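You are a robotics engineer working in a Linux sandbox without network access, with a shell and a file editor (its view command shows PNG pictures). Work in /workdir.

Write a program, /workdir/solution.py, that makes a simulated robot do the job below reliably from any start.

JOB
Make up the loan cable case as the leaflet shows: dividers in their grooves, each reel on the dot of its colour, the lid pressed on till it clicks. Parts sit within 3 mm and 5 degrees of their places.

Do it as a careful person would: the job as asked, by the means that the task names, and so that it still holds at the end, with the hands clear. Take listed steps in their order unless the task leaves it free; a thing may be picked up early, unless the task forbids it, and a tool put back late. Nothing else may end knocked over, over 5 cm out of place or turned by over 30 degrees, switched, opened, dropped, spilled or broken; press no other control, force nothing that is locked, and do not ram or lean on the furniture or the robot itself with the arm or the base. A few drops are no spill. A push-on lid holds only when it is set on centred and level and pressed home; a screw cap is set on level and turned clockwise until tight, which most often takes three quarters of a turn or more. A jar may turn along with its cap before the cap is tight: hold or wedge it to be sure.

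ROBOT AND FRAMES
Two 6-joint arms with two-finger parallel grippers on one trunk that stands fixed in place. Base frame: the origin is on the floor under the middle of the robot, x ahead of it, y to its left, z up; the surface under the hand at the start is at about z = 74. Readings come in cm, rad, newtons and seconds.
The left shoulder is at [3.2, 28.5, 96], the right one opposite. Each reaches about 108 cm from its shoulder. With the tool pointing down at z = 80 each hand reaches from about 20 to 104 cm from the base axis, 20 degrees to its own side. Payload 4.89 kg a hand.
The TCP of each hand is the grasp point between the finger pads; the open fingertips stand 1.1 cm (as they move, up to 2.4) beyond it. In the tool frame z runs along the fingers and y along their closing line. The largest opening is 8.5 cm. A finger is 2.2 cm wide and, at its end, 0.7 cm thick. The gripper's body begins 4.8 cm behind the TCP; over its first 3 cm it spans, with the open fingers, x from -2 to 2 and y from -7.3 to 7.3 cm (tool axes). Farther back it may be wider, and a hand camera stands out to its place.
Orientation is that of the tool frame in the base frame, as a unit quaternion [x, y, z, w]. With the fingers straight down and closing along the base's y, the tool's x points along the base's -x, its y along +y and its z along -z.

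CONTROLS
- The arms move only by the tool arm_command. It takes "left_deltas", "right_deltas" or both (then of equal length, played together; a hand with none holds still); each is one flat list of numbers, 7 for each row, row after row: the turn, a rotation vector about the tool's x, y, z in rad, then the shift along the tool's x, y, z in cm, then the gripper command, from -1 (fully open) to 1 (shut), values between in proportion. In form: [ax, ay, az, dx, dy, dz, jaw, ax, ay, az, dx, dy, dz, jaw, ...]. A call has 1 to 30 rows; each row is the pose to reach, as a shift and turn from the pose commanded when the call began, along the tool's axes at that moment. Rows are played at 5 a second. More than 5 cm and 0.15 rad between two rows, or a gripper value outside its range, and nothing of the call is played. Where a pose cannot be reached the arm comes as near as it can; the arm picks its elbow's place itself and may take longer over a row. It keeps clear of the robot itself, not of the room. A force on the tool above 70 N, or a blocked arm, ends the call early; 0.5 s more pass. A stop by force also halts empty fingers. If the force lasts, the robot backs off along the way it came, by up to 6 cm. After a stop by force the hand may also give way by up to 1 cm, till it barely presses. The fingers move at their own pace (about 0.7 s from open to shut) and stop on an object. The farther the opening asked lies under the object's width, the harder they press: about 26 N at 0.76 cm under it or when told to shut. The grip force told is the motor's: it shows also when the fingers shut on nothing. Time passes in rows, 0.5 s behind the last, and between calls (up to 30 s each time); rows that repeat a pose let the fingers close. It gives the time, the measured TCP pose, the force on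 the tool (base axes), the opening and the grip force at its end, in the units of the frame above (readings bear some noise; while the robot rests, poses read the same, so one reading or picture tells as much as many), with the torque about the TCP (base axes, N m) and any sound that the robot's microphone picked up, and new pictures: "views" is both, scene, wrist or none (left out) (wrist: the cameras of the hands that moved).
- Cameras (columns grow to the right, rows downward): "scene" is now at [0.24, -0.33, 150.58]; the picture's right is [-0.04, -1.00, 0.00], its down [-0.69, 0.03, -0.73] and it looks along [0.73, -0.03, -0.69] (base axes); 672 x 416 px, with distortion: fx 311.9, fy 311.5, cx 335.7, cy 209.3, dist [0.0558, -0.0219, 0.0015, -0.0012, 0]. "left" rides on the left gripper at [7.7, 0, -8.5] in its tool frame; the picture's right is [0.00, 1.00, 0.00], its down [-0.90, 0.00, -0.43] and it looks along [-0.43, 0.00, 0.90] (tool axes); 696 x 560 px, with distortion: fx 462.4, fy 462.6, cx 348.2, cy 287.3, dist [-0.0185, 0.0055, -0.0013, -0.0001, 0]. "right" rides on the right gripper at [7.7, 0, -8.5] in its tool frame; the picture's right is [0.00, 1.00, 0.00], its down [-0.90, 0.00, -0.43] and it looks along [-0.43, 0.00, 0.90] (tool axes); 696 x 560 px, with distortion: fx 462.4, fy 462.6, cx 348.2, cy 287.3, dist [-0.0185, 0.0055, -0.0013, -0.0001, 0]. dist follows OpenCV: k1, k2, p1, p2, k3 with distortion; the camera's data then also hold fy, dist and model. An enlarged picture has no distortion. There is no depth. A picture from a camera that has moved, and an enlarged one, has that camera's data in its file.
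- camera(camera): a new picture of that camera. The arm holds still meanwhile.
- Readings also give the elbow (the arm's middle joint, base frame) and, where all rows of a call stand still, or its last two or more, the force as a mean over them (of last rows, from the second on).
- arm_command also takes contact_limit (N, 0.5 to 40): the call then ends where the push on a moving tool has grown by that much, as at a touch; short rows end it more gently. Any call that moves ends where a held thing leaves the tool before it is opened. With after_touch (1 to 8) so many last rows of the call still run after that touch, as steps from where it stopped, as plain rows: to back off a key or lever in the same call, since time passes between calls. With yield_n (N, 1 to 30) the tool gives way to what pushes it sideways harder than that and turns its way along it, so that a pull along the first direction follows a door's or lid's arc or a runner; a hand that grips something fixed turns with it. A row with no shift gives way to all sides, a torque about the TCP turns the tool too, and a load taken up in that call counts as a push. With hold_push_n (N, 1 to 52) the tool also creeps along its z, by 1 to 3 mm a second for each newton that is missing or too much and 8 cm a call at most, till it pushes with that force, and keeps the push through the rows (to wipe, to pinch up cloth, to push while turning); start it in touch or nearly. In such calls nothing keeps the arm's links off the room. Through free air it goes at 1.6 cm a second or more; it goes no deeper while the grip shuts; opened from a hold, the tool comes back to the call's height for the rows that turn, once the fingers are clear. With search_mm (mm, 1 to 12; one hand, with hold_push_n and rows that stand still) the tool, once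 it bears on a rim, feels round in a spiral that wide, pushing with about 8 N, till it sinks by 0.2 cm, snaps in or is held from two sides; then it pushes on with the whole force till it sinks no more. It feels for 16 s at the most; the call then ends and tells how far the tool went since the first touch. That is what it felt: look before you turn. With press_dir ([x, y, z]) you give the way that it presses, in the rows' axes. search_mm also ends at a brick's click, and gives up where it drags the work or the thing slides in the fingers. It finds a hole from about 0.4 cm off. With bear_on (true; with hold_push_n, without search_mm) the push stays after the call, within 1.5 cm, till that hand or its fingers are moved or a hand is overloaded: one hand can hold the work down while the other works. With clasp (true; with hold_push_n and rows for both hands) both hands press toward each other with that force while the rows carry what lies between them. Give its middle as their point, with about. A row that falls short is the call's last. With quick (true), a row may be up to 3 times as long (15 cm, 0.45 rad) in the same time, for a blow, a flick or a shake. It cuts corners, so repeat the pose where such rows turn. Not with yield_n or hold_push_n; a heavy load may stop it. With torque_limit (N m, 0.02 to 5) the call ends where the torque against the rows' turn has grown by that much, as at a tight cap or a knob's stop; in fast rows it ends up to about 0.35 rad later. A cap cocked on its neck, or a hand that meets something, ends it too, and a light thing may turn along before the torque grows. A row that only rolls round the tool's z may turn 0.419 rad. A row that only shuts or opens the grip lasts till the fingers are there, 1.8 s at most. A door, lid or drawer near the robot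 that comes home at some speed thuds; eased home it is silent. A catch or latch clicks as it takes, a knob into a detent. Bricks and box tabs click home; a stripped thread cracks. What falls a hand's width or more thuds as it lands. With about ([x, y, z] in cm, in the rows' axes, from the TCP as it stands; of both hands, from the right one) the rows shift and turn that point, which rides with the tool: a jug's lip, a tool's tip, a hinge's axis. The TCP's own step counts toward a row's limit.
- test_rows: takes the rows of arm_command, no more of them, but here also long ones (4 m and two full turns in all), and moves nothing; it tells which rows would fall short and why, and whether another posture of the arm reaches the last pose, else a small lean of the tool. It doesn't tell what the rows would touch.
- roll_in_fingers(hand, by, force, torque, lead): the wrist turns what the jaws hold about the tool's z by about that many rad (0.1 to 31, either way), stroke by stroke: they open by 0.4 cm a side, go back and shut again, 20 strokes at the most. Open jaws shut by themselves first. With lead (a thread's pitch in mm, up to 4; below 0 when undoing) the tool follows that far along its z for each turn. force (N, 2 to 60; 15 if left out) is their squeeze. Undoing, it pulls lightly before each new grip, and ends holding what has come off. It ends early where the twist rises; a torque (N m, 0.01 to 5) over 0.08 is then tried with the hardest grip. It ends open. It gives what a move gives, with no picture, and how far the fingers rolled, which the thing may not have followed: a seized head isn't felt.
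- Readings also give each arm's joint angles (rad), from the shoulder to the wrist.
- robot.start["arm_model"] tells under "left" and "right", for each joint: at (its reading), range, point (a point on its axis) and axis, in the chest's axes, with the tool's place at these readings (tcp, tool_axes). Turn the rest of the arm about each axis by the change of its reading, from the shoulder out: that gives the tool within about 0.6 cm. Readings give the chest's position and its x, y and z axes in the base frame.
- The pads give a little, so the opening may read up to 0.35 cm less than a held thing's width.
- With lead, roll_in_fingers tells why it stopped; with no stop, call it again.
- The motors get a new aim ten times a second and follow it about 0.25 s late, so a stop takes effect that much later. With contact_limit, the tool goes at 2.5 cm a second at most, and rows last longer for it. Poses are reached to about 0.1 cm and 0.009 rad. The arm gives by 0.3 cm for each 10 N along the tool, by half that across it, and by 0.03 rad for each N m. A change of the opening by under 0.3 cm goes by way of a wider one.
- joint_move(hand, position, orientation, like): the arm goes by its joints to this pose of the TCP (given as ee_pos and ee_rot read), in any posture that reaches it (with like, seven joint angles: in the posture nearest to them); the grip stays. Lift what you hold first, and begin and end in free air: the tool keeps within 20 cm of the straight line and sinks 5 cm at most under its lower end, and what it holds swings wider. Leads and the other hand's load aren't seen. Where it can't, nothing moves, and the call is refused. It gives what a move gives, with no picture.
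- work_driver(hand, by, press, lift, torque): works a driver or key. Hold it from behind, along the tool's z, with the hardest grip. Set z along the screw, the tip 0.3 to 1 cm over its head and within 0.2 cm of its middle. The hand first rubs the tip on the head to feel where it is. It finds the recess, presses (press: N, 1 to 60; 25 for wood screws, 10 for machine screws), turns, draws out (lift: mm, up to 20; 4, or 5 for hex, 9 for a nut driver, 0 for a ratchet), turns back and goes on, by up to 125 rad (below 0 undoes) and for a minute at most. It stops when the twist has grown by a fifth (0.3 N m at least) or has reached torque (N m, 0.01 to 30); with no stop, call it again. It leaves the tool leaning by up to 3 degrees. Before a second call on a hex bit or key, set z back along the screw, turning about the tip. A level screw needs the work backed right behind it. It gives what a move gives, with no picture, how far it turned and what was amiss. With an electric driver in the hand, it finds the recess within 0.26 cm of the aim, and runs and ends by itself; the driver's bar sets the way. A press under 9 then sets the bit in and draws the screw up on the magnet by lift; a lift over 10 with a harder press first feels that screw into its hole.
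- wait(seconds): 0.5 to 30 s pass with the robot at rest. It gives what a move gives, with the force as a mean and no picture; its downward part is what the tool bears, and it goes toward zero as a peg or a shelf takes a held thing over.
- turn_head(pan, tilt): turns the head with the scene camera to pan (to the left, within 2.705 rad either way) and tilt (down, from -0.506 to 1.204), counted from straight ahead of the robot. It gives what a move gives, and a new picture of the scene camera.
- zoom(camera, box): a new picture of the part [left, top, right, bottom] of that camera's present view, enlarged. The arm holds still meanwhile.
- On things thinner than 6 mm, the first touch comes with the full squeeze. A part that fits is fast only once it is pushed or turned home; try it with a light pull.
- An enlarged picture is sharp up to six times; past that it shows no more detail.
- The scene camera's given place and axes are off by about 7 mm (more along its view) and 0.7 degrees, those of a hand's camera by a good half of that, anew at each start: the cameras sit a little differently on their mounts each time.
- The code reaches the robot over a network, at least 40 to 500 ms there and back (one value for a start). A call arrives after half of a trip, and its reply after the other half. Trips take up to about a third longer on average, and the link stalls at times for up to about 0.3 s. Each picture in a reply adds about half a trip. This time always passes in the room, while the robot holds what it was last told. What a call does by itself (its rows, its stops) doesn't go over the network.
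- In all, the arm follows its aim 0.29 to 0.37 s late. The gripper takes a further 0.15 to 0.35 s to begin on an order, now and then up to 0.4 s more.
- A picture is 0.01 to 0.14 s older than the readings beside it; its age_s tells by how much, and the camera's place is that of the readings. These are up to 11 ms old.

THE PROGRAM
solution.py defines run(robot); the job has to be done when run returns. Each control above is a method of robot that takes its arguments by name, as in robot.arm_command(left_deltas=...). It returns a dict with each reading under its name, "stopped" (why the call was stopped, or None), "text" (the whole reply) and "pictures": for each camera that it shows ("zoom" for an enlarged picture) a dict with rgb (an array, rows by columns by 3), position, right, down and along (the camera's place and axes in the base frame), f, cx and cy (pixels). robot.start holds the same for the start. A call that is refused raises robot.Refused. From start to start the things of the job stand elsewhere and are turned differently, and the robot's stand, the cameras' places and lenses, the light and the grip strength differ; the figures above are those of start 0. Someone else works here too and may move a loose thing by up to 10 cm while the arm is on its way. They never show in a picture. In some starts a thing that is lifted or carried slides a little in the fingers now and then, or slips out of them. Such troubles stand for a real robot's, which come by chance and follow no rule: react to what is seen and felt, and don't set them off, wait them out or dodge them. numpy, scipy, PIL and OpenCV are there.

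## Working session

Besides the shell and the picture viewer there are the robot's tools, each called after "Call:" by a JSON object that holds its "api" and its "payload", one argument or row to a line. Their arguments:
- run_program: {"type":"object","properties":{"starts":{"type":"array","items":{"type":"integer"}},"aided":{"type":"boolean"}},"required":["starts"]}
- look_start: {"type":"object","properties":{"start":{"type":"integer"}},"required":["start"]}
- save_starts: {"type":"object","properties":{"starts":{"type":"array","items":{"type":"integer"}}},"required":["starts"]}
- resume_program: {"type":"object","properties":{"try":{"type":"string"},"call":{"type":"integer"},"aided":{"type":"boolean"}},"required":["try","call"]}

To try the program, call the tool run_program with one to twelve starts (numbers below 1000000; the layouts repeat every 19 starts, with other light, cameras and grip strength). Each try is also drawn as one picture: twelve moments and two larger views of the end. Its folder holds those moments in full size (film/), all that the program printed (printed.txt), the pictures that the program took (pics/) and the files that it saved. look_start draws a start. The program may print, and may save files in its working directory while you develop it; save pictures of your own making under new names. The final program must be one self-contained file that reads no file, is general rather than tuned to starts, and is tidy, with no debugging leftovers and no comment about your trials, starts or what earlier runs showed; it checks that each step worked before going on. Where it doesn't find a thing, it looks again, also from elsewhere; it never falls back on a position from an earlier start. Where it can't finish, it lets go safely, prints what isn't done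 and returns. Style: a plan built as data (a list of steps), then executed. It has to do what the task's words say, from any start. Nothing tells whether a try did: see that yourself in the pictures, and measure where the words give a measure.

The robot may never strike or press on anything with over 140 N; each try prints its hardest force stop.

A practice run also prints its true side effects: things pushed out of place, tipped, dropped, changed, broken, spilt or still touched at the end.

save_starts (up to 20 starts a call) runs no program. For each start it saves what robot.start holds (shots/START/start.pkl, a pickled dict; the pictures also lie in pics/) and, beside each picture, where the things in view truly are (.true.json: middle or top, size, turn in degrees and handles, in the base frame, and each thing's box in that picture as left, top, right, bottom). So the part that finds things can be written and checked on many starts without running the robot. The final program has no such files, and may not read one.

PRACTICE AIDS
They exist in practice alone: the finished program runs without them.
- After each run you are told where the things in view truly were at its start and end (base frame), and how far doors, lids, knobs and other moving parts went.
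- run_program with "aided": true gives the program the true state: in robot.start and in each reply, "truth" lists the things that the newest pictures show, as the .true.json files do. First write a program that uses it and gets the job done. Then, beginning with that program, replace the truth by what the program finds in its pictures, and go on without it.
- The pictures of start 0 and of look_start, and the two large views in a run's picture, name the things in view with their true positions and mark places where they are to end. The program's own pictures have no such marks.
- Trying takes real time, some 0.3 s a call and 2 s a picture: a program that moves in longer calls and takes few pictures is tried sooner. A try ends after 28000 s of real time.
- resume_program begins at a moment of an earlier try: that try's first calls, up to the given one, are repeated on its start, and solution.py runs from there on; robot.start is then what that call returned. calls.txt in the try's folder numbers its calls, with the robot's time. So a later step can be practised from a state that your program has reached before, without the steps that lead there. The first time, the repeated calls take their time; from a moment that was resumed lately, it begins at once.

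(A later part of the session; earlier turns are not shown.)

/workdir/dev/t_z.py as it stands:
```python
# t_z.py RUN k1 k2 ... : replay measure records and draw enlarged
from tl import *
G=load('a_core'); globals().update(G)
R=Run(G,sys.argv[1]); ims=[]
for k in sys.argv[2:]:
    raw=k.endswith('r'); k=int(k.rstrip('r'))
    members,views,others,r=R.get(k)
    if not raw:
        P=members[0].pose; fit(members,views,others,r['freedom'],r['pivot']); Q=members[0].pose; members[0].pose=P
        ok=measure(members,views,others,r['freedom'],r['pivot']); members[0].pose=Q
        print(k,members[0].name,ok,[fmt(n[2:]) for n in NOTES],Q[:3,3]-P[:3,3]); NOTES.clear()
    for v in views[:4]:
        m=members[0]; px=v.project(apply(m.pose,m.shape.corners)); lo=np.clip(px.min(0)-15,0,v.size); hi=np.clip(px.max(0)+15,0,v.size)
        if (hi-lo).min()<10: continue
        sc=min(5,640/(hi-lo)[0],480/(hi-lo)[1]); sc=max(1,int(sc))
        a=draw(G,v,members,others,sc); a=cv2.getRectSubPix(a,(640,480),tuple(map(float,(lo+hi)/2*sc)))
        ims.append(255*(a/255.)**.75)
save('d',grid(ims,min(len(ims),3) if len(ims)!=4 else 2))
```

```bash
cd /workdir/runs/011_start5; awk '$1>90 && $1<300' out.txt | cut -c1-200
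```

```text
 100.2     play#45 r 9  [ 58.01 -37.91  97.99] yaw 0 [0. 0.] e [ 0.01  0.09 -0.01] 0.2 w 8.53 F [0.4, 0.8, -0.4]  
 103.3     play#46 l 11  [76.06 25.16 91.73] yaw -57 [-0.  1.] e [-0.01 -0.13  0.03] 0.3 w 8.52 F [-0.9, -0.8, 0.2]  
 108.8     play#49 l 15  [76.24 24.67 91.75] yaw 30 [-0.  2.] e [-0.01  0.02  0.04] 0.3 w 8.52 F [-0.1, 0.3, 0.1]  
 113.8     play#52 l 13  [68.78 26.45 89.51] yaw -12 [  0. -28.] e [ 0.04  0.02 -0.01] 0.1 w 8.52 F [-0.4, 0.2, -1.0]  
 115.1   measure#41 stand sup 0.86 n 1527 share 0.84 bal 285.3 [71.97 24.25 75.  ] err [-0.03  0.05 -0.  ] yaw -0.1 tilt 0.0/0
 115.1   LOCATE stand True err [-0.03  0.05 -0.  ] yaw -0.1 tilt 0.0/0
 115.1   measure#42 long divider sup 0.96 n 395 share 0.93 bal 61.8 [76.5  24.71 76.46] err [ 0.    0.01 -0.04] yaw -0.1 tilt 1.3/0
 115.1   LOCATE long divider True err [ 0.    0.01 -0.04] yaw -0.1 tilt 1.3/0
 115.1   pick long divider left (np.float64(-84.06021017689208), array([-0.02,  0.  , -0.  ])) [-0.    0.    2.15] (0.3, 2.4, np.float64(1.7763568394002505e-15), False)
 120.9     play#55 l 17  [76.28 24.66 83.09] yaw -84 [-1.  0.] e [-0.08 -0.03 -0.02] 0.2 w 2.39 F [0.5, 0.0, 0.2]  
 122.2   measure#43 long divider sup 1.00 n 155 share 0.99 bal 4.9 [76.47 24.71 76.48] err [-0.03  0.01 -0.02] yaw -0.0 tilt 1.3/0
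 123.8     play#58 l 2  [76.3  24.69 81.12] yaw -84 [-1.  0.] e [-0.06 -0.01 -0.  ] 0.1 w 2.39 F [-0.1, 0.2, 0.5]  
 126.3     play#59 l 8 {'contact_limit': 3} [76.39 24.66 78.67] yaw -84 [-1.  0.] e [-0.03 -0.05  0.05] 0.1 w 2.39 F [-0.5, 0.1, 0.0]  
 128.4     play#60 l 3  [76.38 24.66 78.66] yaw -84 [-1.  0.] e [-0.04 -0.05  0.04] 0.1 w 0.24 F [1.4, -0.3, -0.7]  
 130.0     play#61 l 4  [76.43 24.69 83.23] yaw -84 [-1.  0.] e [ 0.01 -0.02  0.01] 0.1 w 0.0 F [0.0, 0.1, 0.7]  
 130.0 >> Trying again: the long divider slipped out.
 133.2     play#63 l 3  [76.41 24.71 83.22] yaw -84 [-1.  0.] e [-0.01  0.   -0.  ] 0.1 w 1.63 F [0.3, 0.6, 0.0]  
 134.7     play#64 l 3  [76.22 24.72 87.18] yaw -84 [-1.  0.] e [-0.11  0.02 -0.04] 0.1 w 1.63 F [0.9, -0.8, 0.2]  
 137.8     play#65 l 7  [75.52 25.86 93.97] yaw -53 [ 0. -0.] e [-0.08 -0.01  0.04] 0.3 w 8.53 F [0.2, 0.1, 0.3]  
 143.2     play#68 l 15  [75.75 24.29 93.96] yaw 32 [0. 2.] e [-0.09 -0.02 -0.01] 0.1 w 8.53 F [-0.1, -0.6, -0.2]  
 148.4     play#71 l 14  [67.81 26.99 91.47] yaw -15 [ -0. -27.] e [-0.06 -0.04 -0.  ] 0.3 w 8.53 F [0.4, -0.4, 0.4]  
 149.7   measure#44 long divider sup 0.96 n 430 share 0.83 bal 39.5 [76.3  24.79 76.48] err [-0.   -0.01 -0.02] yaw 0.0 tilt 14.0/14
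 149.7   measure#45 long divider sup 0.94 n 429 share 0.83 bal 39.2 [76.31 24.8  76.48] err [ 0.01 -0.   -0.02] yaw 0.0 tilt 165.6/14
 149.7   measure#46 long divider sup 0.96 n 430 share 0.83 bal 39.5 [76.3  24.79 76.48] err [-0.   -0.01 -0.02] yaw 0.0 tilt 14.0/14
 149.7   measure#47 long divider sup 0.94 n 431 share 0.83 bal 39.2 [76.31 24.8  76.48] err [ 0.01 -0.   -0.02] yaw 0.0 tilt 165.6/14
 149.7   measure#48 long divider sup 0.79 n 363 share 0.77 bal 39.0 [76.48 23.39 76.46] err [ 0.18 -1.41 -0.04] yaw 0.1 tilt 164.9/14
 149.7   measure#49 long divider sup 0.74 n 346 share 0.78 bal 38.4 [76.47 23.56 76.46] err [ 0.17 -1.24 -0.04] yaw 0.1 tilt 15.2/14
 149.7   measure#50 long divider sup 0.74 n 355 share 0.70 bal 40.5 [76.04 27.42 76.48] err [-0.26  2.62 -0.02] yaw 0.2 tilt 165.8/14
 149.7   measure#51 long divider sup 0.68 n 315 share 0.68 bal 40.4 [76.04 27.65 76.47] err [-0.26  2.85 -0.03] yaw 0.1 tilt 15.4/14
 149.7   measure#52 long divider sup 0.64 n 279 share 0.55 bal 41.5 [75.6  31.39 76.51] err [-0.7   6.59  0.01] yaw 0.2 tilt 14.0/14
 149.7   measure#53 long divider sup 0.62 n 284 share 0.55 bal 41.2 [75.61 31.39 76.51] err [-0.69  6.59  0.01] yaw 0.2 tilt 165.4/14
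 149.7   SEARCH#54 long divider True [18, 19, 20]
 149.7   LOCATE long divider True err [-0.   -0.01 -0.02] yaw 0.0 tilt 14.0/14
 149.7   pick long divider left (np.float64(-83.98495494680087), array([-0.24,  0.  ,  0.  ])) [-0.   -0.    2.15] (0.3, 2.4, np.float64(1.7763568394002505e-15), False)
 157.7     play#74 l 17  [74.73 24.64 82.94] yaw -84 [-14.   0.] e [0.03 0.04 0.01] 0.2 w 2.34 F [0.4, 0.9, -1.3]  
 158.9   measure#55 long divider sup 1.00 n 154 share 0.89 bal 4.1 [76.32 24.78 76.5 ] err [ 0.02 -0.02 -0.  ] yaw -0.0 tilt 14.0/14
 160.5     play#77 l 2  [75.16 24.64 81.07] yaw -84 [-14.   0.] e [-0.04 -0.01  0.06] 0.3 w 2.34 F [-0.1, 0.0, 0.2]  
 163.0     play#78 l 8 {'contact_limit': 3} [75.78 24.72 78.6 ] yaw -84 [-14.   0.] e [-0.02 -0.    0.02] 0.3 w 2.34 F [0.3, -1.5, -0.2]  
 164.9     play#79 l 3  [75.77 24.72 78.59] yaw -84 [-14.   0.] e [-0.03 -0.    0.01] 0.1 w 0.28 F [0.7, 0.4, -0.4]  
 166.5     play#80 l 4  [75.74 24.73 83.15] yaw -84 [-14.   0.] e [-0.06  0.01 -0.03] 0.1 w 0.02 F [0.1, 1.4, 0.4]  
 166.5 >> Trying again: the long divider slipped out.
 169.7     play#82 l 3  [75.76 24.73 83.15] yaw -84 [-14.   0.] e [-0.04  0.01 -0.03] 0.1 w 1.6 F [0.1, -0.5, -0.1]  
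 171.2     play#83 l 3  [74.78 24.6  86.98] yaw -84 [-14.   0.] e [-0.06 -0.01 -0.08] 0.1 w 1.6 F [0.9, 0.9, -0.2]  
 174.7     play#84 l 9  [75.63 25.63 93.93] yaw -55 [0. 1.] e [-0.04 -0.04 -0.03] 0.2 w 8.54 F [-0.3, 0.1, -0.1]  
 180.1     play#87 l 15  [75.09 24.17 93.95] yaw 29 [0. 1.] e [-0.05  0.    0.01] 0.3 w 8.54 F [0.4, 0.6, -0.4]  
 185.1     play#90 l 13  [68.26 27.29 91.82] yaw -17 [ -0. -25.] e [-0.03  0.04  0.03] 0.2 w 8.54 F [0.2, 0.0, 0.0]  
 186.4   measure#56 long divider sup 0.92 n 749 share 0.99 bal 138.5 [80.79 25.35 74.93] err [-0.01 -0.05  0.13] yaw -0.3 tilt 96.0/100
 186.4   measure#57 long divider sup 0.78 n 643 share 0.98 bal 138.1 [80.78 25.36 74.94] err [-0.02 -0.04  0.14] yaw -0.3 tilt 84.4/100
 186.4   SEARCH#58 long divider True [22, 23, 24]
 186.4   LOCATE long divider True err [-0.01 -0.05  0.13] yaw -0.3 tilt 96.0/100
 191.8     play#93 l 13  [80.11 26.67 91.79] yaw -62 [-0. -0.] e [ 0.03 -0.03 -0.06] 0.2 w 8.54 F [-0.7, -0.1, -0.2]  
 197.4     play#96 l 16  [79.77 24.8  91.87] yaw 28 [0. 1.] e [-0.   -0.01 -0.01] 0.1 w 8.54 F [-0.6, -0.5, -0.2]  
 202.2     play#99 l 12  [71.66 26.83 89.17] yaw -10 [ -0. -28.] e [-0.04 -0.03 -0.03] 0.3 w 8.54 F [-0.5, 0.0, 0.6]  
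 203.5   measure#59 long divider sup 0.97 n 826 share 0.95 bal 139.1 [80.82 25.32 74.87] err [ 0.02 -0.08  0.07] yaw -0.4 tilt 96.6/100
 203.5   measure#60 long divider sup 0.83 n 716 share 0.94 bal 139.1 [80.82 25.33 74.86] err [ 0.02 -0.07  0.06] yaw -0.4 tilt 83.3/100
 203.5   LOCATE long divider True err [ 0.02 -0.08  0.07] yaw -0.4 tilt 96.6/100
 203.5   pick long divider left (np.float64(-86.2376064896047), array([-0.12, -0.05,  0.  ])) [-0.   -2.24  0.  ] (2.6, 3.6, np.float64(6.000000000000002), True)
 209.4     play#102 l 17  [80.01 25.62 81.59] yaw -86 [-7. -3.] e [-0.02  0.02  0.03] 0.4 w 3.59 F [-0.2, 0.6, 0.0]  
 210.7   measure#61 long divider sup 0.94 n 280 share 0.85 bal 43.6 [80.82 25.35 74.89] err [ 0.02 -0.05  0.09] yaw -0.4 tilt 96.7/100
 212.3     play#105 l 2  [80.25 25.52 79.64] yaw -86 [-7. -3.] e [-0.01 -0.02  0.05] 0.3 w 3.59 F [0.3, -1.0, -0.5]  
 215.0     play#106 l 9 {'contact_limit': 3} [80.56 25.44 77.27] yaw -86 [-7. -3.] e [-0.03  0.02  0.5 ] 0.3 w 3.59 F [0.0, -0.7, 0.5] stopped in row 9 (left hand): the force on the tool changed by as
 216.1     play#107 l 1  [80.51 25.45 77.35] yaw -86 [-7. -3.] e [-0.01  0.    0.  ] 0.3 w 3.59 F [0.1, -0.1, 0.3]  
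 218.1     play#108 l 3  [80.51 25.45 77.38] yaw -86 [-7. -3.] e [-0.01  0.    0.03] 0.3 w 0.0 F [-0.5, 0.2, 0.4]  
 220.4     play#109 l 3  [80.48 25.44 77.31] yaw -86 [-7. -3.] e [-0.04 -0.01 -0.04] 0.3 w 3.62 F [-0.7, 0.4, 0.3]  
 221.9     play#110 l 3  [80.06 25.62 81.29] yaw -86 [-7. -3.] e [ 0.01  0.01 -0.02] 0.3 w 3.62 F [-0.4, -0.3, 0.6]  
 221.9 >> Trying again: the fingers missed the long divider.
 226.8     play#112 l 9  [80.31 25.9  91.89] yaw -53 [0. 2.] e [-0.07 -0.03  0.03] 0.2 w 8.52 F [-1.1, -0.2, 1.0]  
 232.3     play#115 l 15  [80.1  24.9  91.82] yaw 33 [-0.  2.] e [-0.05 -0.02 -0.04] 0.2 w 8.52 F [0.1, -0.3, -0.6]  
 237.3     play#118 l 13  [71.77 27.02 89.24] yaw -11 [  0. -28.] e [-0.07 -0.02  0.03] 0.2 w 8.52 F [-0.4, -1.2, -0.4]  
 238.6   measure#62 long divider sup 0.92 n 786 share 0.97 bal 138.9 [80.88 25.33 74.86] err [-0.02  0.03  0.06] yaw 0.1 tilt 94.9/100
 238.6   measure#63 long divider sup 0.79 n 673 share 0.96 bal 139.0 [80.88 25.32 74.86] err [-0.02  0.02  0.06] yaw 0.1 tilt 85.0/100
 238.6   LOCATE long divider True err [-0.02  0.03  0.06] yaw 0.1 tilt 94.9/100
 238.6   pick long divider left (np.float64(-85.79003028933913), array([-0.09, -0.05, -0.  ])) [-0.   -2.24  0.  ] (2.6, 3.6, np.float64(6.000000000000002), True)
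 244.6     play#121 l 17  [80.26 25.55 81.53] yaw -86 [-5. -3.] e [-0.02 -0.03 -0.04] 0.3 w 3.54 F [-0.6, -0.5, -0.1]  
 245.9   measure#64 long divider sup 0.88 n 262 share 0.81 bal 43.7 [80.89 25.32 74.89] err [-0.01  0.02  0.09] yaw 0.0 tilt 95.0/100
 247.5     play#124 l 2  [80.45 25.45 79.61] yaw -86 [-5. -3.] e [-0.02 -0.06 -0.  ] 0.2 w 3.54 F [-0.1, 0.2, 0.2]  
 250.2     play#125 l 9 {'contact_limit': 3} [80.64 25.38 77.15] yaw -86 [-5. -3.] e [-0.08 -0.02  0.38] 0.4 w 3.54 F [0.5, 0.5, -0.6] stopped in row 9 (left hand): the force on the tool changed by as
 251.3     play#126 l 1  [80.63 25.36 77.24] yaw -86 [-5. -2.] e [-0.05 -0.06  0.01] 0.4 w 3.54 F [0.5, -0.3, -0.3]  
 253.4     play#127 l 3  [80.66 25.34 77.4 ] yaw -86 [-5. -2.] e [-0.02 -0.08  0.17] 0.5 w 0.0 F [0.5, -0.8, 2.3]  
 255.5     play#128 l 3  [80.66 25.36 77.2 ] yaw -86 [-5. -3.] e [-0.02 -0.06 -0.03] 0.2 w 3.61 F [0.3, -0.4, 0.5]  
 256.9     play#129 l 3  [80.3  25.65 81.22] yaw -86 [-5. -3.] e [-0.02  0.07  0.01] 0.2 w 3.61 F [-0.8, 0.1, 0.3]  
 256.9 >> Trying again: the fingers missed the long divider.
 260.7     play#131 l 8  [79.87 26.55 91.86] yaw -53 [-0. -0.] e [-0.06 -0.05  0.06] 0.1 w 8.51 F [0.1, 0.4, 0.2]  
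 265.9     play#134 l 14  [79.53 24.58 91.8 ] yaw 29 [ 0. -1.] e [-0.01  0.   -0.01] 0.2 w 8.51 F [-0.7, 0.1, -0.3]  
 271.0     play#137 l 13  [72.03 28.14 89.13] yaw -18 [ -0. -28.] e [-0.03  0.03 -0.  ] 0.2 w 8.51 F [0.4, 0.2, -0.2]  
 272.2   measure#65 long divider sup 0.92 n 795 share 0.98 bal 138.5 [80.61 25.26 74.86] err [0.01 0.06 0.06] yaw -0.2 tilt 95.5/98
 272.2   measure#66 long divider sup 0.80 n 690 share 0.97 bal 138.8 [80.61 25.29 74.85] err [0.01 0.09 0.05] yaw -0.3 tilt 84.3/98
 272.2   LOCATE long divider True err [0.01 0.06 0.06] yaw -0.2 tilt 95.5/98
 272.2   pick long divider left (np.float64(-83.09127442900794), array([-0.1 , -0.05,  0.  ])) [-0.   -2.24  0.  ] (2.6, 3.6, np.float64(6.000000000000002), True)
 277.9     play#140 l 16  [79.96 25.46 81.54] yaw -83 [-6. -3.] e [ 0.03 -0.07 -0.02] 0.1 w 3.65 F [0.7, 0.4, -0.2]  
 279.2   measure#67 long divider sup 0.97 n 288 share 0.92 bal 43.3 [80.62 25.25 74.87] err [0.02 0.05 0.07] yaw -0.4 tilt 95.5/98
 280.8     play#143 l 2  [80.15 25.39 79.53] yaw -83 [-6. -3.] e [ 0.01 -0.04 -0.05] 0.1 w 3.65 F [0.4, -0.2, -0.3]  
 283.5     play#144 l 9 {'contact_limit': 3} [80.43 25.35 77.2 ] yaw -83 [-5. -3.] e [-0.    0.03  0.45] 0.2 w 3.68 F [-0.3, 1.2, 0.6] stopped in row 9 (left hand): the force on the tool changed by as
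 284.6     play#145 l 1  [80.42 25.34 77.29] yaw -83 [-6. -3.] e [ 0.04 -0.    0.01] 0.2 w 3.63 F [0.2, -0.2, -0.3]  
 286.7     play#146 l 3  [80.36 25.35 77.35] yaw -83 [-6. -3.] e [-0.02  0.01  0.07] 0.2 w 0.01 F [1.7, 0.5, 2.3]  
 288.8     play#147 l 3  [80.35 25.36 77.26] yaw -83 [-6. -3.] e [-0.03  0.02 -0.02] 0.2 w 3.58 F [-0.3, 0.0, 0.1]  
 290.2     play#148 l 3  [79.94 25.52 81.18] yaw -83 [-6. -3.] e [-0.03  0.02 -0.07] 0.2 w 3.58 F [0.1, 0.2, -0.4]  
 290.2 >> Trying again: the fingers missed the long divider.
 294.4     play#150 l 6  [79.73 26.97 91.77] yaw -63 [-0. -1.] e [-0.06  0.1   0.01] 0.2 w 8.51 F [-0.1, 0.0, 0.4]  
```

View /workdir/runs/011_start5/film.png

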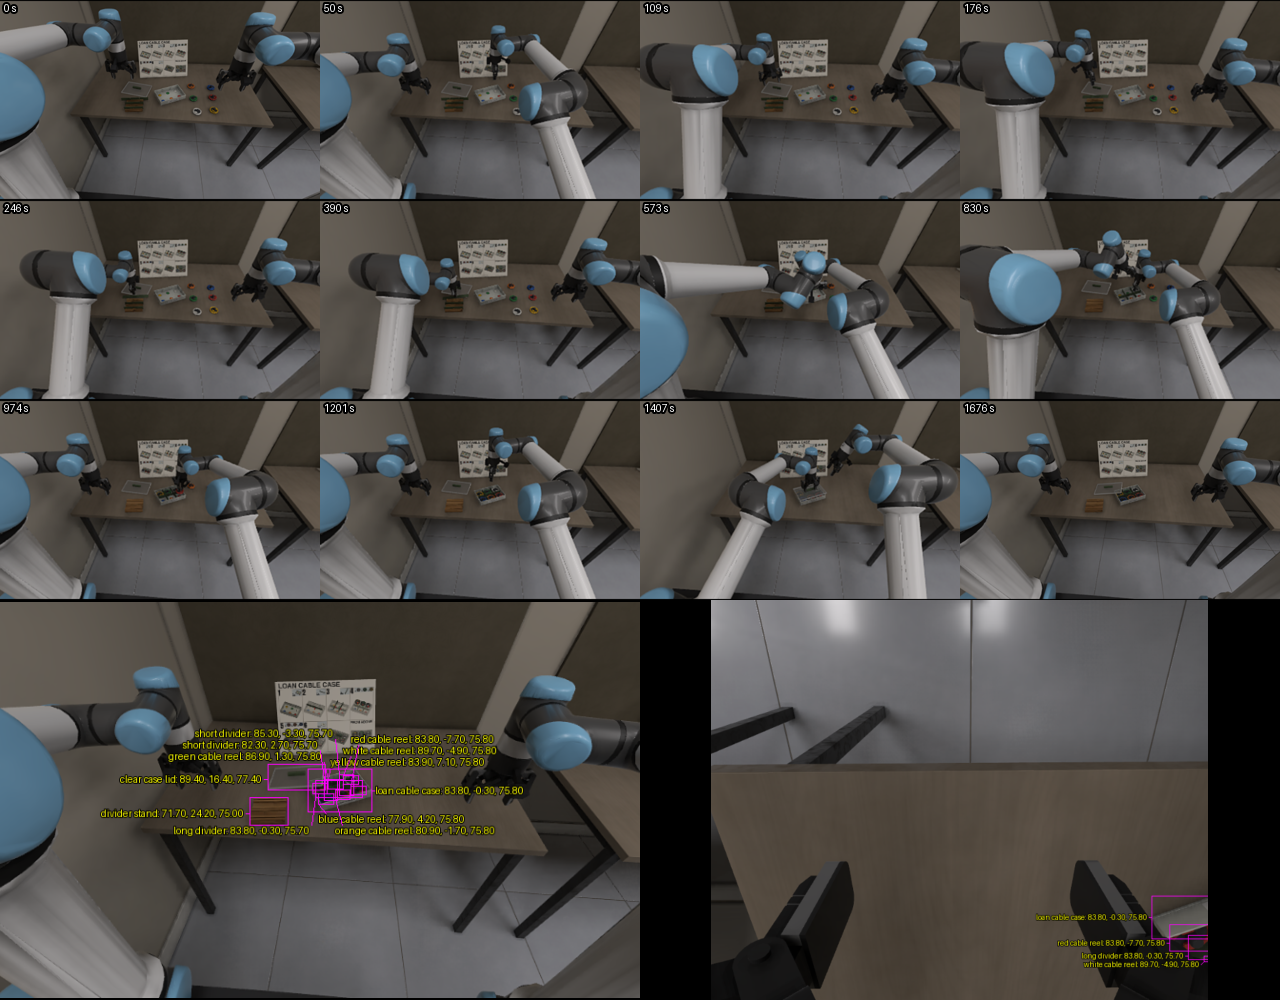

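```bash
cd /workdir/runs/011_start5; awk '$1>465 && $1<620' out.txt | cut -c1-190 | grep -v 'w 8.5'
```

```text
 480.4   measure#88 long divider sup 0.42 n 268 share 0.47 bal 127.7 [82.02 25.34 76.61] err [-1.18 -0.16  1.31] yaw -0.6 tilt 81.5/180
 480.4   measure#89 long divider sup 0.42 n 268 share 0.46 bal 127.8 [82.02 25.27 76.61] err [-1.18 -0.23  1.31] yaw -0.6 tilt 98.5/180
 480.4   measure#90 long divider sup 0.97 n 502 share 0.99 bal 65.8 [83.2  25.46 75.27] err [-0.   -0.04 -0.03] yaw -0.7 tilt 178.7/180
 480.4   measure#91 long divider sup 0.84 n 440 share 0.98 bal 65.6 [83.19 25.48 75.27] err [-0.01 -0.02 -0.03] yaw -0.7 tilt 1.4/180
 480.4   measure#92 long divider sup 0.74 n 384 share 0.95 bal 66.1 [83.15 25.84 75.28] err [-0.05  0.34 -0.02] yaw -0.7 tilt 1.4/180
 480.4   measure#93 long divider sup 0.96 n 498 share 0.99 bal 65.8 [83.2  25.46 75.27] err [-0.   -0.04 -0.03] yaw -0.7 tilt 178.7/180
 480.4   measure#94 long divider sup 0.63 n 306 share 0.66 bal 66.6 [82.46 32.06 75.29] err [-0.74  6.56 -0.01] yaw -0.7 tilt 178.6/180
 480.4   measure#95 long divider sup 0.55 n 268 share 0.65 bal 66.3 [82.47 32.06 75.28] err [-0.73  6.56 -0.02] yaw -0.7 tilt 1.5/180
 480.4   measure#96 long divider sup 0.58 n 281 share 0.73 bal 62.1 [83.77 20.24 75.27] err [ 0.57 -5.26 -0.03] yaw -0.7 tilt 1.4/180
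 480.4   measure#97 long divider sup 0.61 n 288 share 0.74 bal 63.1 [83.75 20.44 75.27] err [ 0.55 -5.06 -0.03] yaw -0.7 tilt 178.6/180
 480.4   SEARCH#98 long divider True [57, 58, 59]
 480.4   LOCATE long divider True err [-0.   -0.04 -0.03] yaw -0.7 tilt 178.7/180
 480.4   pick long divider left (np.float64(-83.5468157186206), array([-0.02,  0.21, -0.  ])) [-0.15 -0.   -2.32] (0.3, 2.4, np.float64(1.5000000000000018), False)
 514.6     play#254 l 18  [83.14 24.34 81.92] yaw -83 [-1. 12.] e [-0.02 -0.02 -0.07] 0.4 w 2.38 F [-0.1, -0.7, 0.7]  
 515.9   measure#99 long divider sup 1.00 n 197 share 1.00 bal 5.3 [83.23 25.45 75.27] err [ 0.03 -0.05 -0.03] yaw -0.8 tilt 178.8/180
 517.4     play#257 l 2  [83.21 24.72 79.95] yaw -83 [-1. 12.] e [ 0.01 -0.05 -0.09] 0.3 w 2.35 F [0.8, 0.0, -0.5]  
 519.9     play#258 l 8 {'contact_limit': 3} [83.19 25.27 77.54] yaw -83 [-1. 12.] e [-0.01 -0.03 -0.05] 0.3 w 2.39 F [-0.1, -0.2, 0.2]  
 521.8     play#259 l 3  [83.19 25.27 77.53] yaw -83 [-1. 12.] e [-0.01 -0.03 -0.06] 0.3 w 0.3 F [0.3, -0.4, 0.1]  
 523.5     play#260 l 4  [83.19 25.28 82.13] yaw -83 [-1. 12.] e [-0.01 -0.02 -0.06] 0.3 w 0.3 F [0.2, 0.3, -0.2]  
 528.3     play#261 l 17  [73.05  2.04 88.32] yaw -65 [  0. -72.] e [ 0.02 -0.04 -0.07] 0.2 w 0.3 F [-0.7, 0.3, -0.9]  
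 534.5     play#262 r 22  [78.11 -8.67 87.26] yaw -65 [ 0. 72.] e [ 0.02  0.11 -0.11] 0.3 w 2.46 F [1.2, 0.8, -0.4]  
 535.8   measure#100 long divider sup 0.98 n 150 share 0.81 bal 7.9 [74.   -0.02 87.62] err [-0.   -0.12 -0.28] yaw -1.6 tilt 97.2/96
 535.8   measure#101 long divider sup 0.99 n 153 share 0.81 bal 7.8 [74.04 -0.1  87.64] err [ 0.04 -0.2  -0.26] yaw -1.6 tilt 97.8/96
 535.8   measure#102 long divider sup 0.88 n 136 share 0.80 bal 8.2 [74.   -0.03 87.69] err [-0.   -0.13 -0.21] yaw 1.1 tilt 90.6/96
 538.2     play#266 r 4  [75.79 -3.99 85.08] yaw -66 [ 0. 74.] e [-0.06  0.1  -0.09] 0.2 w 2.46 F [-0.6, 0.0, -0.5]  
 540.7     play#267 r 8 {'contact_limit': 3} [74.86 -1.79 84.36] yaw -66 [ 0. 73.] e [ 0.01  0.11 -0.11] 0.3 w 2.46 F [0.3, -0.5, 0.5]  
 542.8     play#268 r 3  [74.84 -1.79 84.35] yaw -65 [ 0. 74.] e [-0.01  0.11 -0.12] 0.4 w 0.28 F [-1.4, -0.5, -0.6]  
 544.8     play#269 l 3  [73.06  2.05 88.32] yaw -65 [  0. -72.] e [ 0.03 -0.03 -0.07] 0.2 w 1.6 F [0.6, 0.4, 0.7]  
 546.8     play#270 l 6  [69.84  9.   90.86] yaw -65 [  0. -72.] e [ 0.02  0.02 -0.  ] 0.1 w 1.6 F [0.1, 0.2, 0.3]  
 557.2     play#272 r 17  [85.1  -2.94 82.49] yaw -64 [  0. -24.] e [-0.02  0.11 -0.1 ] 0.3 w 0.28 F [-0.4, -0.6, -0.3]  
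 561.8   measure#103 long divider sup 0.99 n 225 share 0.94 bal 39.9 [83.68  0.03 79.95] err [ 0.08  0.03 -0.05] yaw -0.1 tilt 1.8/2
 561.8   measure#104 long divider sup 0.99 n 225 share 0.94 bal 39.9 [83.68  0.03 79.95] err [ 0.08  0.03 -0.05] yaw -0.1 tilt 1.8/2
 561.8   measure#105 long divider sup 0.99 n 226 share 0.94 bal 39.9 [83.68  0.03 79.95] err [ 0.08  0.03 -0.05] yaw -0.1 tilt 1.8/2
 561.8   measure#106 case sup 0.95 n 620 share 0.87 bal 45.6 [83.9  -0.45 75.8 ] err [ 0.    0.05 -0.  ] yaw -0.1 tilt 0.0/0
 565.1     play#277 r 8  [85.29 -3.37 81.59] yaw -64 [  0. -22.] e [-0.06  0.09 -0.17] 0.3 w 0.28 F [0.4, -0.1, -0.2]  
 565.1   settle [-0.16  0.01 -0.11] [-0.29  0.08  0.01]
 567.8     play#278 r 9  [85.4  -3.47 81.78] yaw -64 [ -0. -22.] e [ 0.01  0.07 -0.13] 0.3 w 0.28 F [-0.2, 0.6, 0.0]  
 567.8   settle [ 0.04 -0.05  0.01] [ 0.18  0.19 -0.08]
 569.5     play#279 r 4 {'contact_limit': 5} [85.35 -3.37 80.68] yaw -64 [ -0. -22.] e [-0.04  0.17 -0.15] 0.2 w 0.28 F [-0.1, 0.0, 0.3]  
 570.8   measure#107 long divider sup 0.96 n 211 share 0.94 bal 38.5 [83.95 -0.4  77.97] err [ 0.05  0.   -0.03] yaw -0.0 tilt 3.9/4
 570.8   measure#108 long divider sup 0.96 n 211 share 0.94 bal 38.5 [83.95 -0.4  77.97] err [ 0.05  0.   -0.03] yaw -0.0 tilt 3.9/4
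 570.8   measure#109 long divider sup 0.96 n 211 share 0.94 bal 38.5 [83.95 -0.4  77.98] err [ 0.05  0.   -0.02] yaw -0.0 tilt 3.9/4
 570.8   measure#110 case sup 0.97 n 583 share 0.84 bal 35.5 [83.87 -0.46 75.8 ] err [-0.03  0.04 -0.  ] yaw -0.1 tilt 0.0/0
 570.8   STAGE long divider 2.6 [-0.02  0.09 -0.32] [ 0.22 -3.89  0.1 ]
 570.8 >> The long divider caught on its way in; lifting it again.
 573.0     play#283 r 2  [85.37 -3.38 82.76] yaw -64 [ -0. -22.] e [-0.02  0.16 -0.07] 0.3 w 0.28 F [-0.2, 0.5, -0.6]  
 574.2   measure#111 long divider sup 0.99 n 236 share 0.95 bal 39.8 [83.97 -0.41 80.02] err [ 0.07 -0.01  0.02] yaw 0.0 tilt 3.7/4
 574.2   measure#112 long divider sup 0.99 n 236 share 0.95 bal 39.8 [83.97 -0.41 80.02] err [ 0.07 -0.01  0.02] yaw 0.0 tilt 3.7/4
 574.2   measure#113 long divider sup 0.99 n 236 share 0.95 bal 39.8 [83.97 -0.41 80.02] err [ 0.07 -0.01  0.02] yaw -0.0 tilt 3.7/4
 574.2   measure#114 case sup 0.98 n 657 share 0.92 bal 45.6 [83.88 -0.48 75.8 ] err [-0.02  0.02 -0.  ] yaw -0.1 tilt 0.0/0
 577.6     play#287 r 8  [85.34 -3.48 81.75] yaw -64 [  0. -19.] e [-0.03  0.12 -0.11] 0.3 w 0.28 F [0.4, 0.4, 0.1]  
 577.6   settle [-0.15 -0.03 -0.06] [-0.25 -0.22 -0.03]
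 580.3     play#288 r 9  [85.37 -3.62 81.83] yaw -64 [  0. -19.] e [-0.02  0.09 -0.13] 0.4 w 0.28 F [0.2, -0.7, -0.6]  
 580.3   settle [ 0.01  0.01 -0.03] [-0.14  0.38 -0.05]
 583.0     play#289 r 9  [85.32 -3.58 81.86] yaw -64 [  0. -19.] e [-0.07  0.12 -0.12] 0.3 w 0.28 F [-0.9, -0.2, 0.1]  
 583.0   settle [-0.04  0.03  0.01] [ 0.13 -0.15  0.32]
 584.7     play#290 r 4 {'contact_limit': 5} [85.36 -3.57 80.78] yaw -64 [  0. -19.] e [-0.03  0.13 -0.15] 0.3 w 0.28 F [0.4, 0.1, 0.8]  
 586.0   measure#115 long divider sup 0.98 n 227 share 0.95 bal 39.1 [83.86 -0.43 78.28] err [ 0.06 -0.03 -0.02] yaw 0.2 tilt 0.1/0
 586.0   measure#116 long divider sup 0.98 n 227 share 0.95 bal 39.1 [83.86 -0.43 78.28] err [ 0.06 -0.03 -0.02] yaw 0.2 tilt 0.1/0
 586.0   measure#117 long divider sup 0.98 n 227 share 0.95 bal 39.1 [83.86 -0.43 78.28] err [ 0.06 -0.03 -0.02] yaw 0.2 tilt 0.1/0
 586.0   measure#118 case sup 0.98 n 600 share 0.84 bal 37.5 [83.88 -0.46 75.8 ] err [-0.02  0.04 -0.  ] yaw -0.2 tilt 0.0/0
 586.0   STAGE long divider 2.6 [-0.04 -0.01 -0.02] [0.06 0.13 0.42]
 589.8     play#294 r 9 {'contact_limit': 5} [85.4  -3.56 78.17] yaw -64 [  0. -19.] e [0.01 0.14 0.31] 0.3 w 0.28 F [-0.7, 0.8, 0.4] stopped in row 9 (right hand): the force on the tool cha
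 591.1   measure#119 long divider sup 0.94 n 211 share 0.95 bal 35.7 [83.87 -0.41 75.62] err [-0.03 -0.01 -0.08] yaw 0.2 tilt 0.6/0
 591.1   measure#120 long divider sup 0.92 n 197 share 0.95 bal 35.7 [83.88 -0.41 75.62] err [-0.02 -0.01 -0.08] yaw 0.2 tilt 0.6/0
 591.1   measure#121 long divider sup 0.88 n 199 share 0.95 bal 35.5 [83.88 -0.42 75.59] err [-0.02 -0.02 -0.11] yaw 0.2 tilt 0.4/0
 591.1   measure#122 case sup 0.97 n 518 share 0.89 bal 36.3 [83.86 -0.48 75.8 ] err [-0.04  0.02 -0.  ] yaw -0.0 tilt 0.0/0
 591.1   STAGE long divider 0 [-0.05  0.05 -0.08] [0.08 0.62 0.25]
 593.1     play#298 r 1  [85.4  -3.56 78.27] yaw -64 [  0. -19.] e [ 0.01  0.14 -0.02] 0.3 w 0.28 F [-0.5, -0.3, 0.9]  
 595.0     play#299 r 3  [85.41 -3.55 78.27] yaw -64 [  0. -19.] e [ 0.02  0.15 -0.02] 0.3 w 1.61 F [0.0, 0.1, 0.1]  
 596.5     play#300 r 3  [84.81 -2.44 82.08] yaw -64 [  0. -19.] e [-0.01  0.11 -0.  ] 0.3 w 1.61 F [0.5, 0.8, 0.0]  
 597.7   measure#123 case sup 0.96 n 918 share 0.92 bal 82.2 [83.87 -0.49 75.8 ] err [-0.03  0.01 -0.  ] yaw -0.0 tilt 0.0/0
 597.7   measure#124 long divider sup 0.93 n 296 share 0.95 bal 40.5 [83.9  -0.43 75.61] err [-0.   -0.03 -0.09] yaw 0.0 tilt 0.4/0
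 597.7 >> Done: put the long divider into its grooves.
 619.7   measure#125 stand sup 0.87 n 1200 share 0.93 bal 229.2 [71.82 24.25 75.  ] err [ 0.02  0.05 -0.  ] yaw -0.2 tilt 0.0/0
 619.7   LOCATE stand True err [ 0.02  0.05 -0.  ] yaw -0.2 tilt 0.0/0
 619.7   measure#126 first short divider sup 0.97 n 253 share 0.91 bal 37.1 [71.87 24.24 76.51] err [0.07 0.04 0.01] yaw -0.4 tilt 1.9/0
 619.7   LOCATE first short divider True err [0.07 0.04 0.01] yaw -0.4 tilt 1.9/0
 619.7   pick first short divider left (np.float64(-84.35464195953537), array([-0.03, -0.  ,  0.  ])) [2.2  0.   2.15] (0.3, 2.4, np.float64(1.0999999999999979), False)
```

```bash
cd /workdir/dev; python t_z.py 011_start5 59 61
```

```text
59 long divider 123.29863186046745 ['0.97 826.72 0.95 139.13'] [-0. -0. -0.]
61 long divider 32.99536653289438 ['0.94 280.83 0.85 43.60'] [-0.    0.02  0.02]
```

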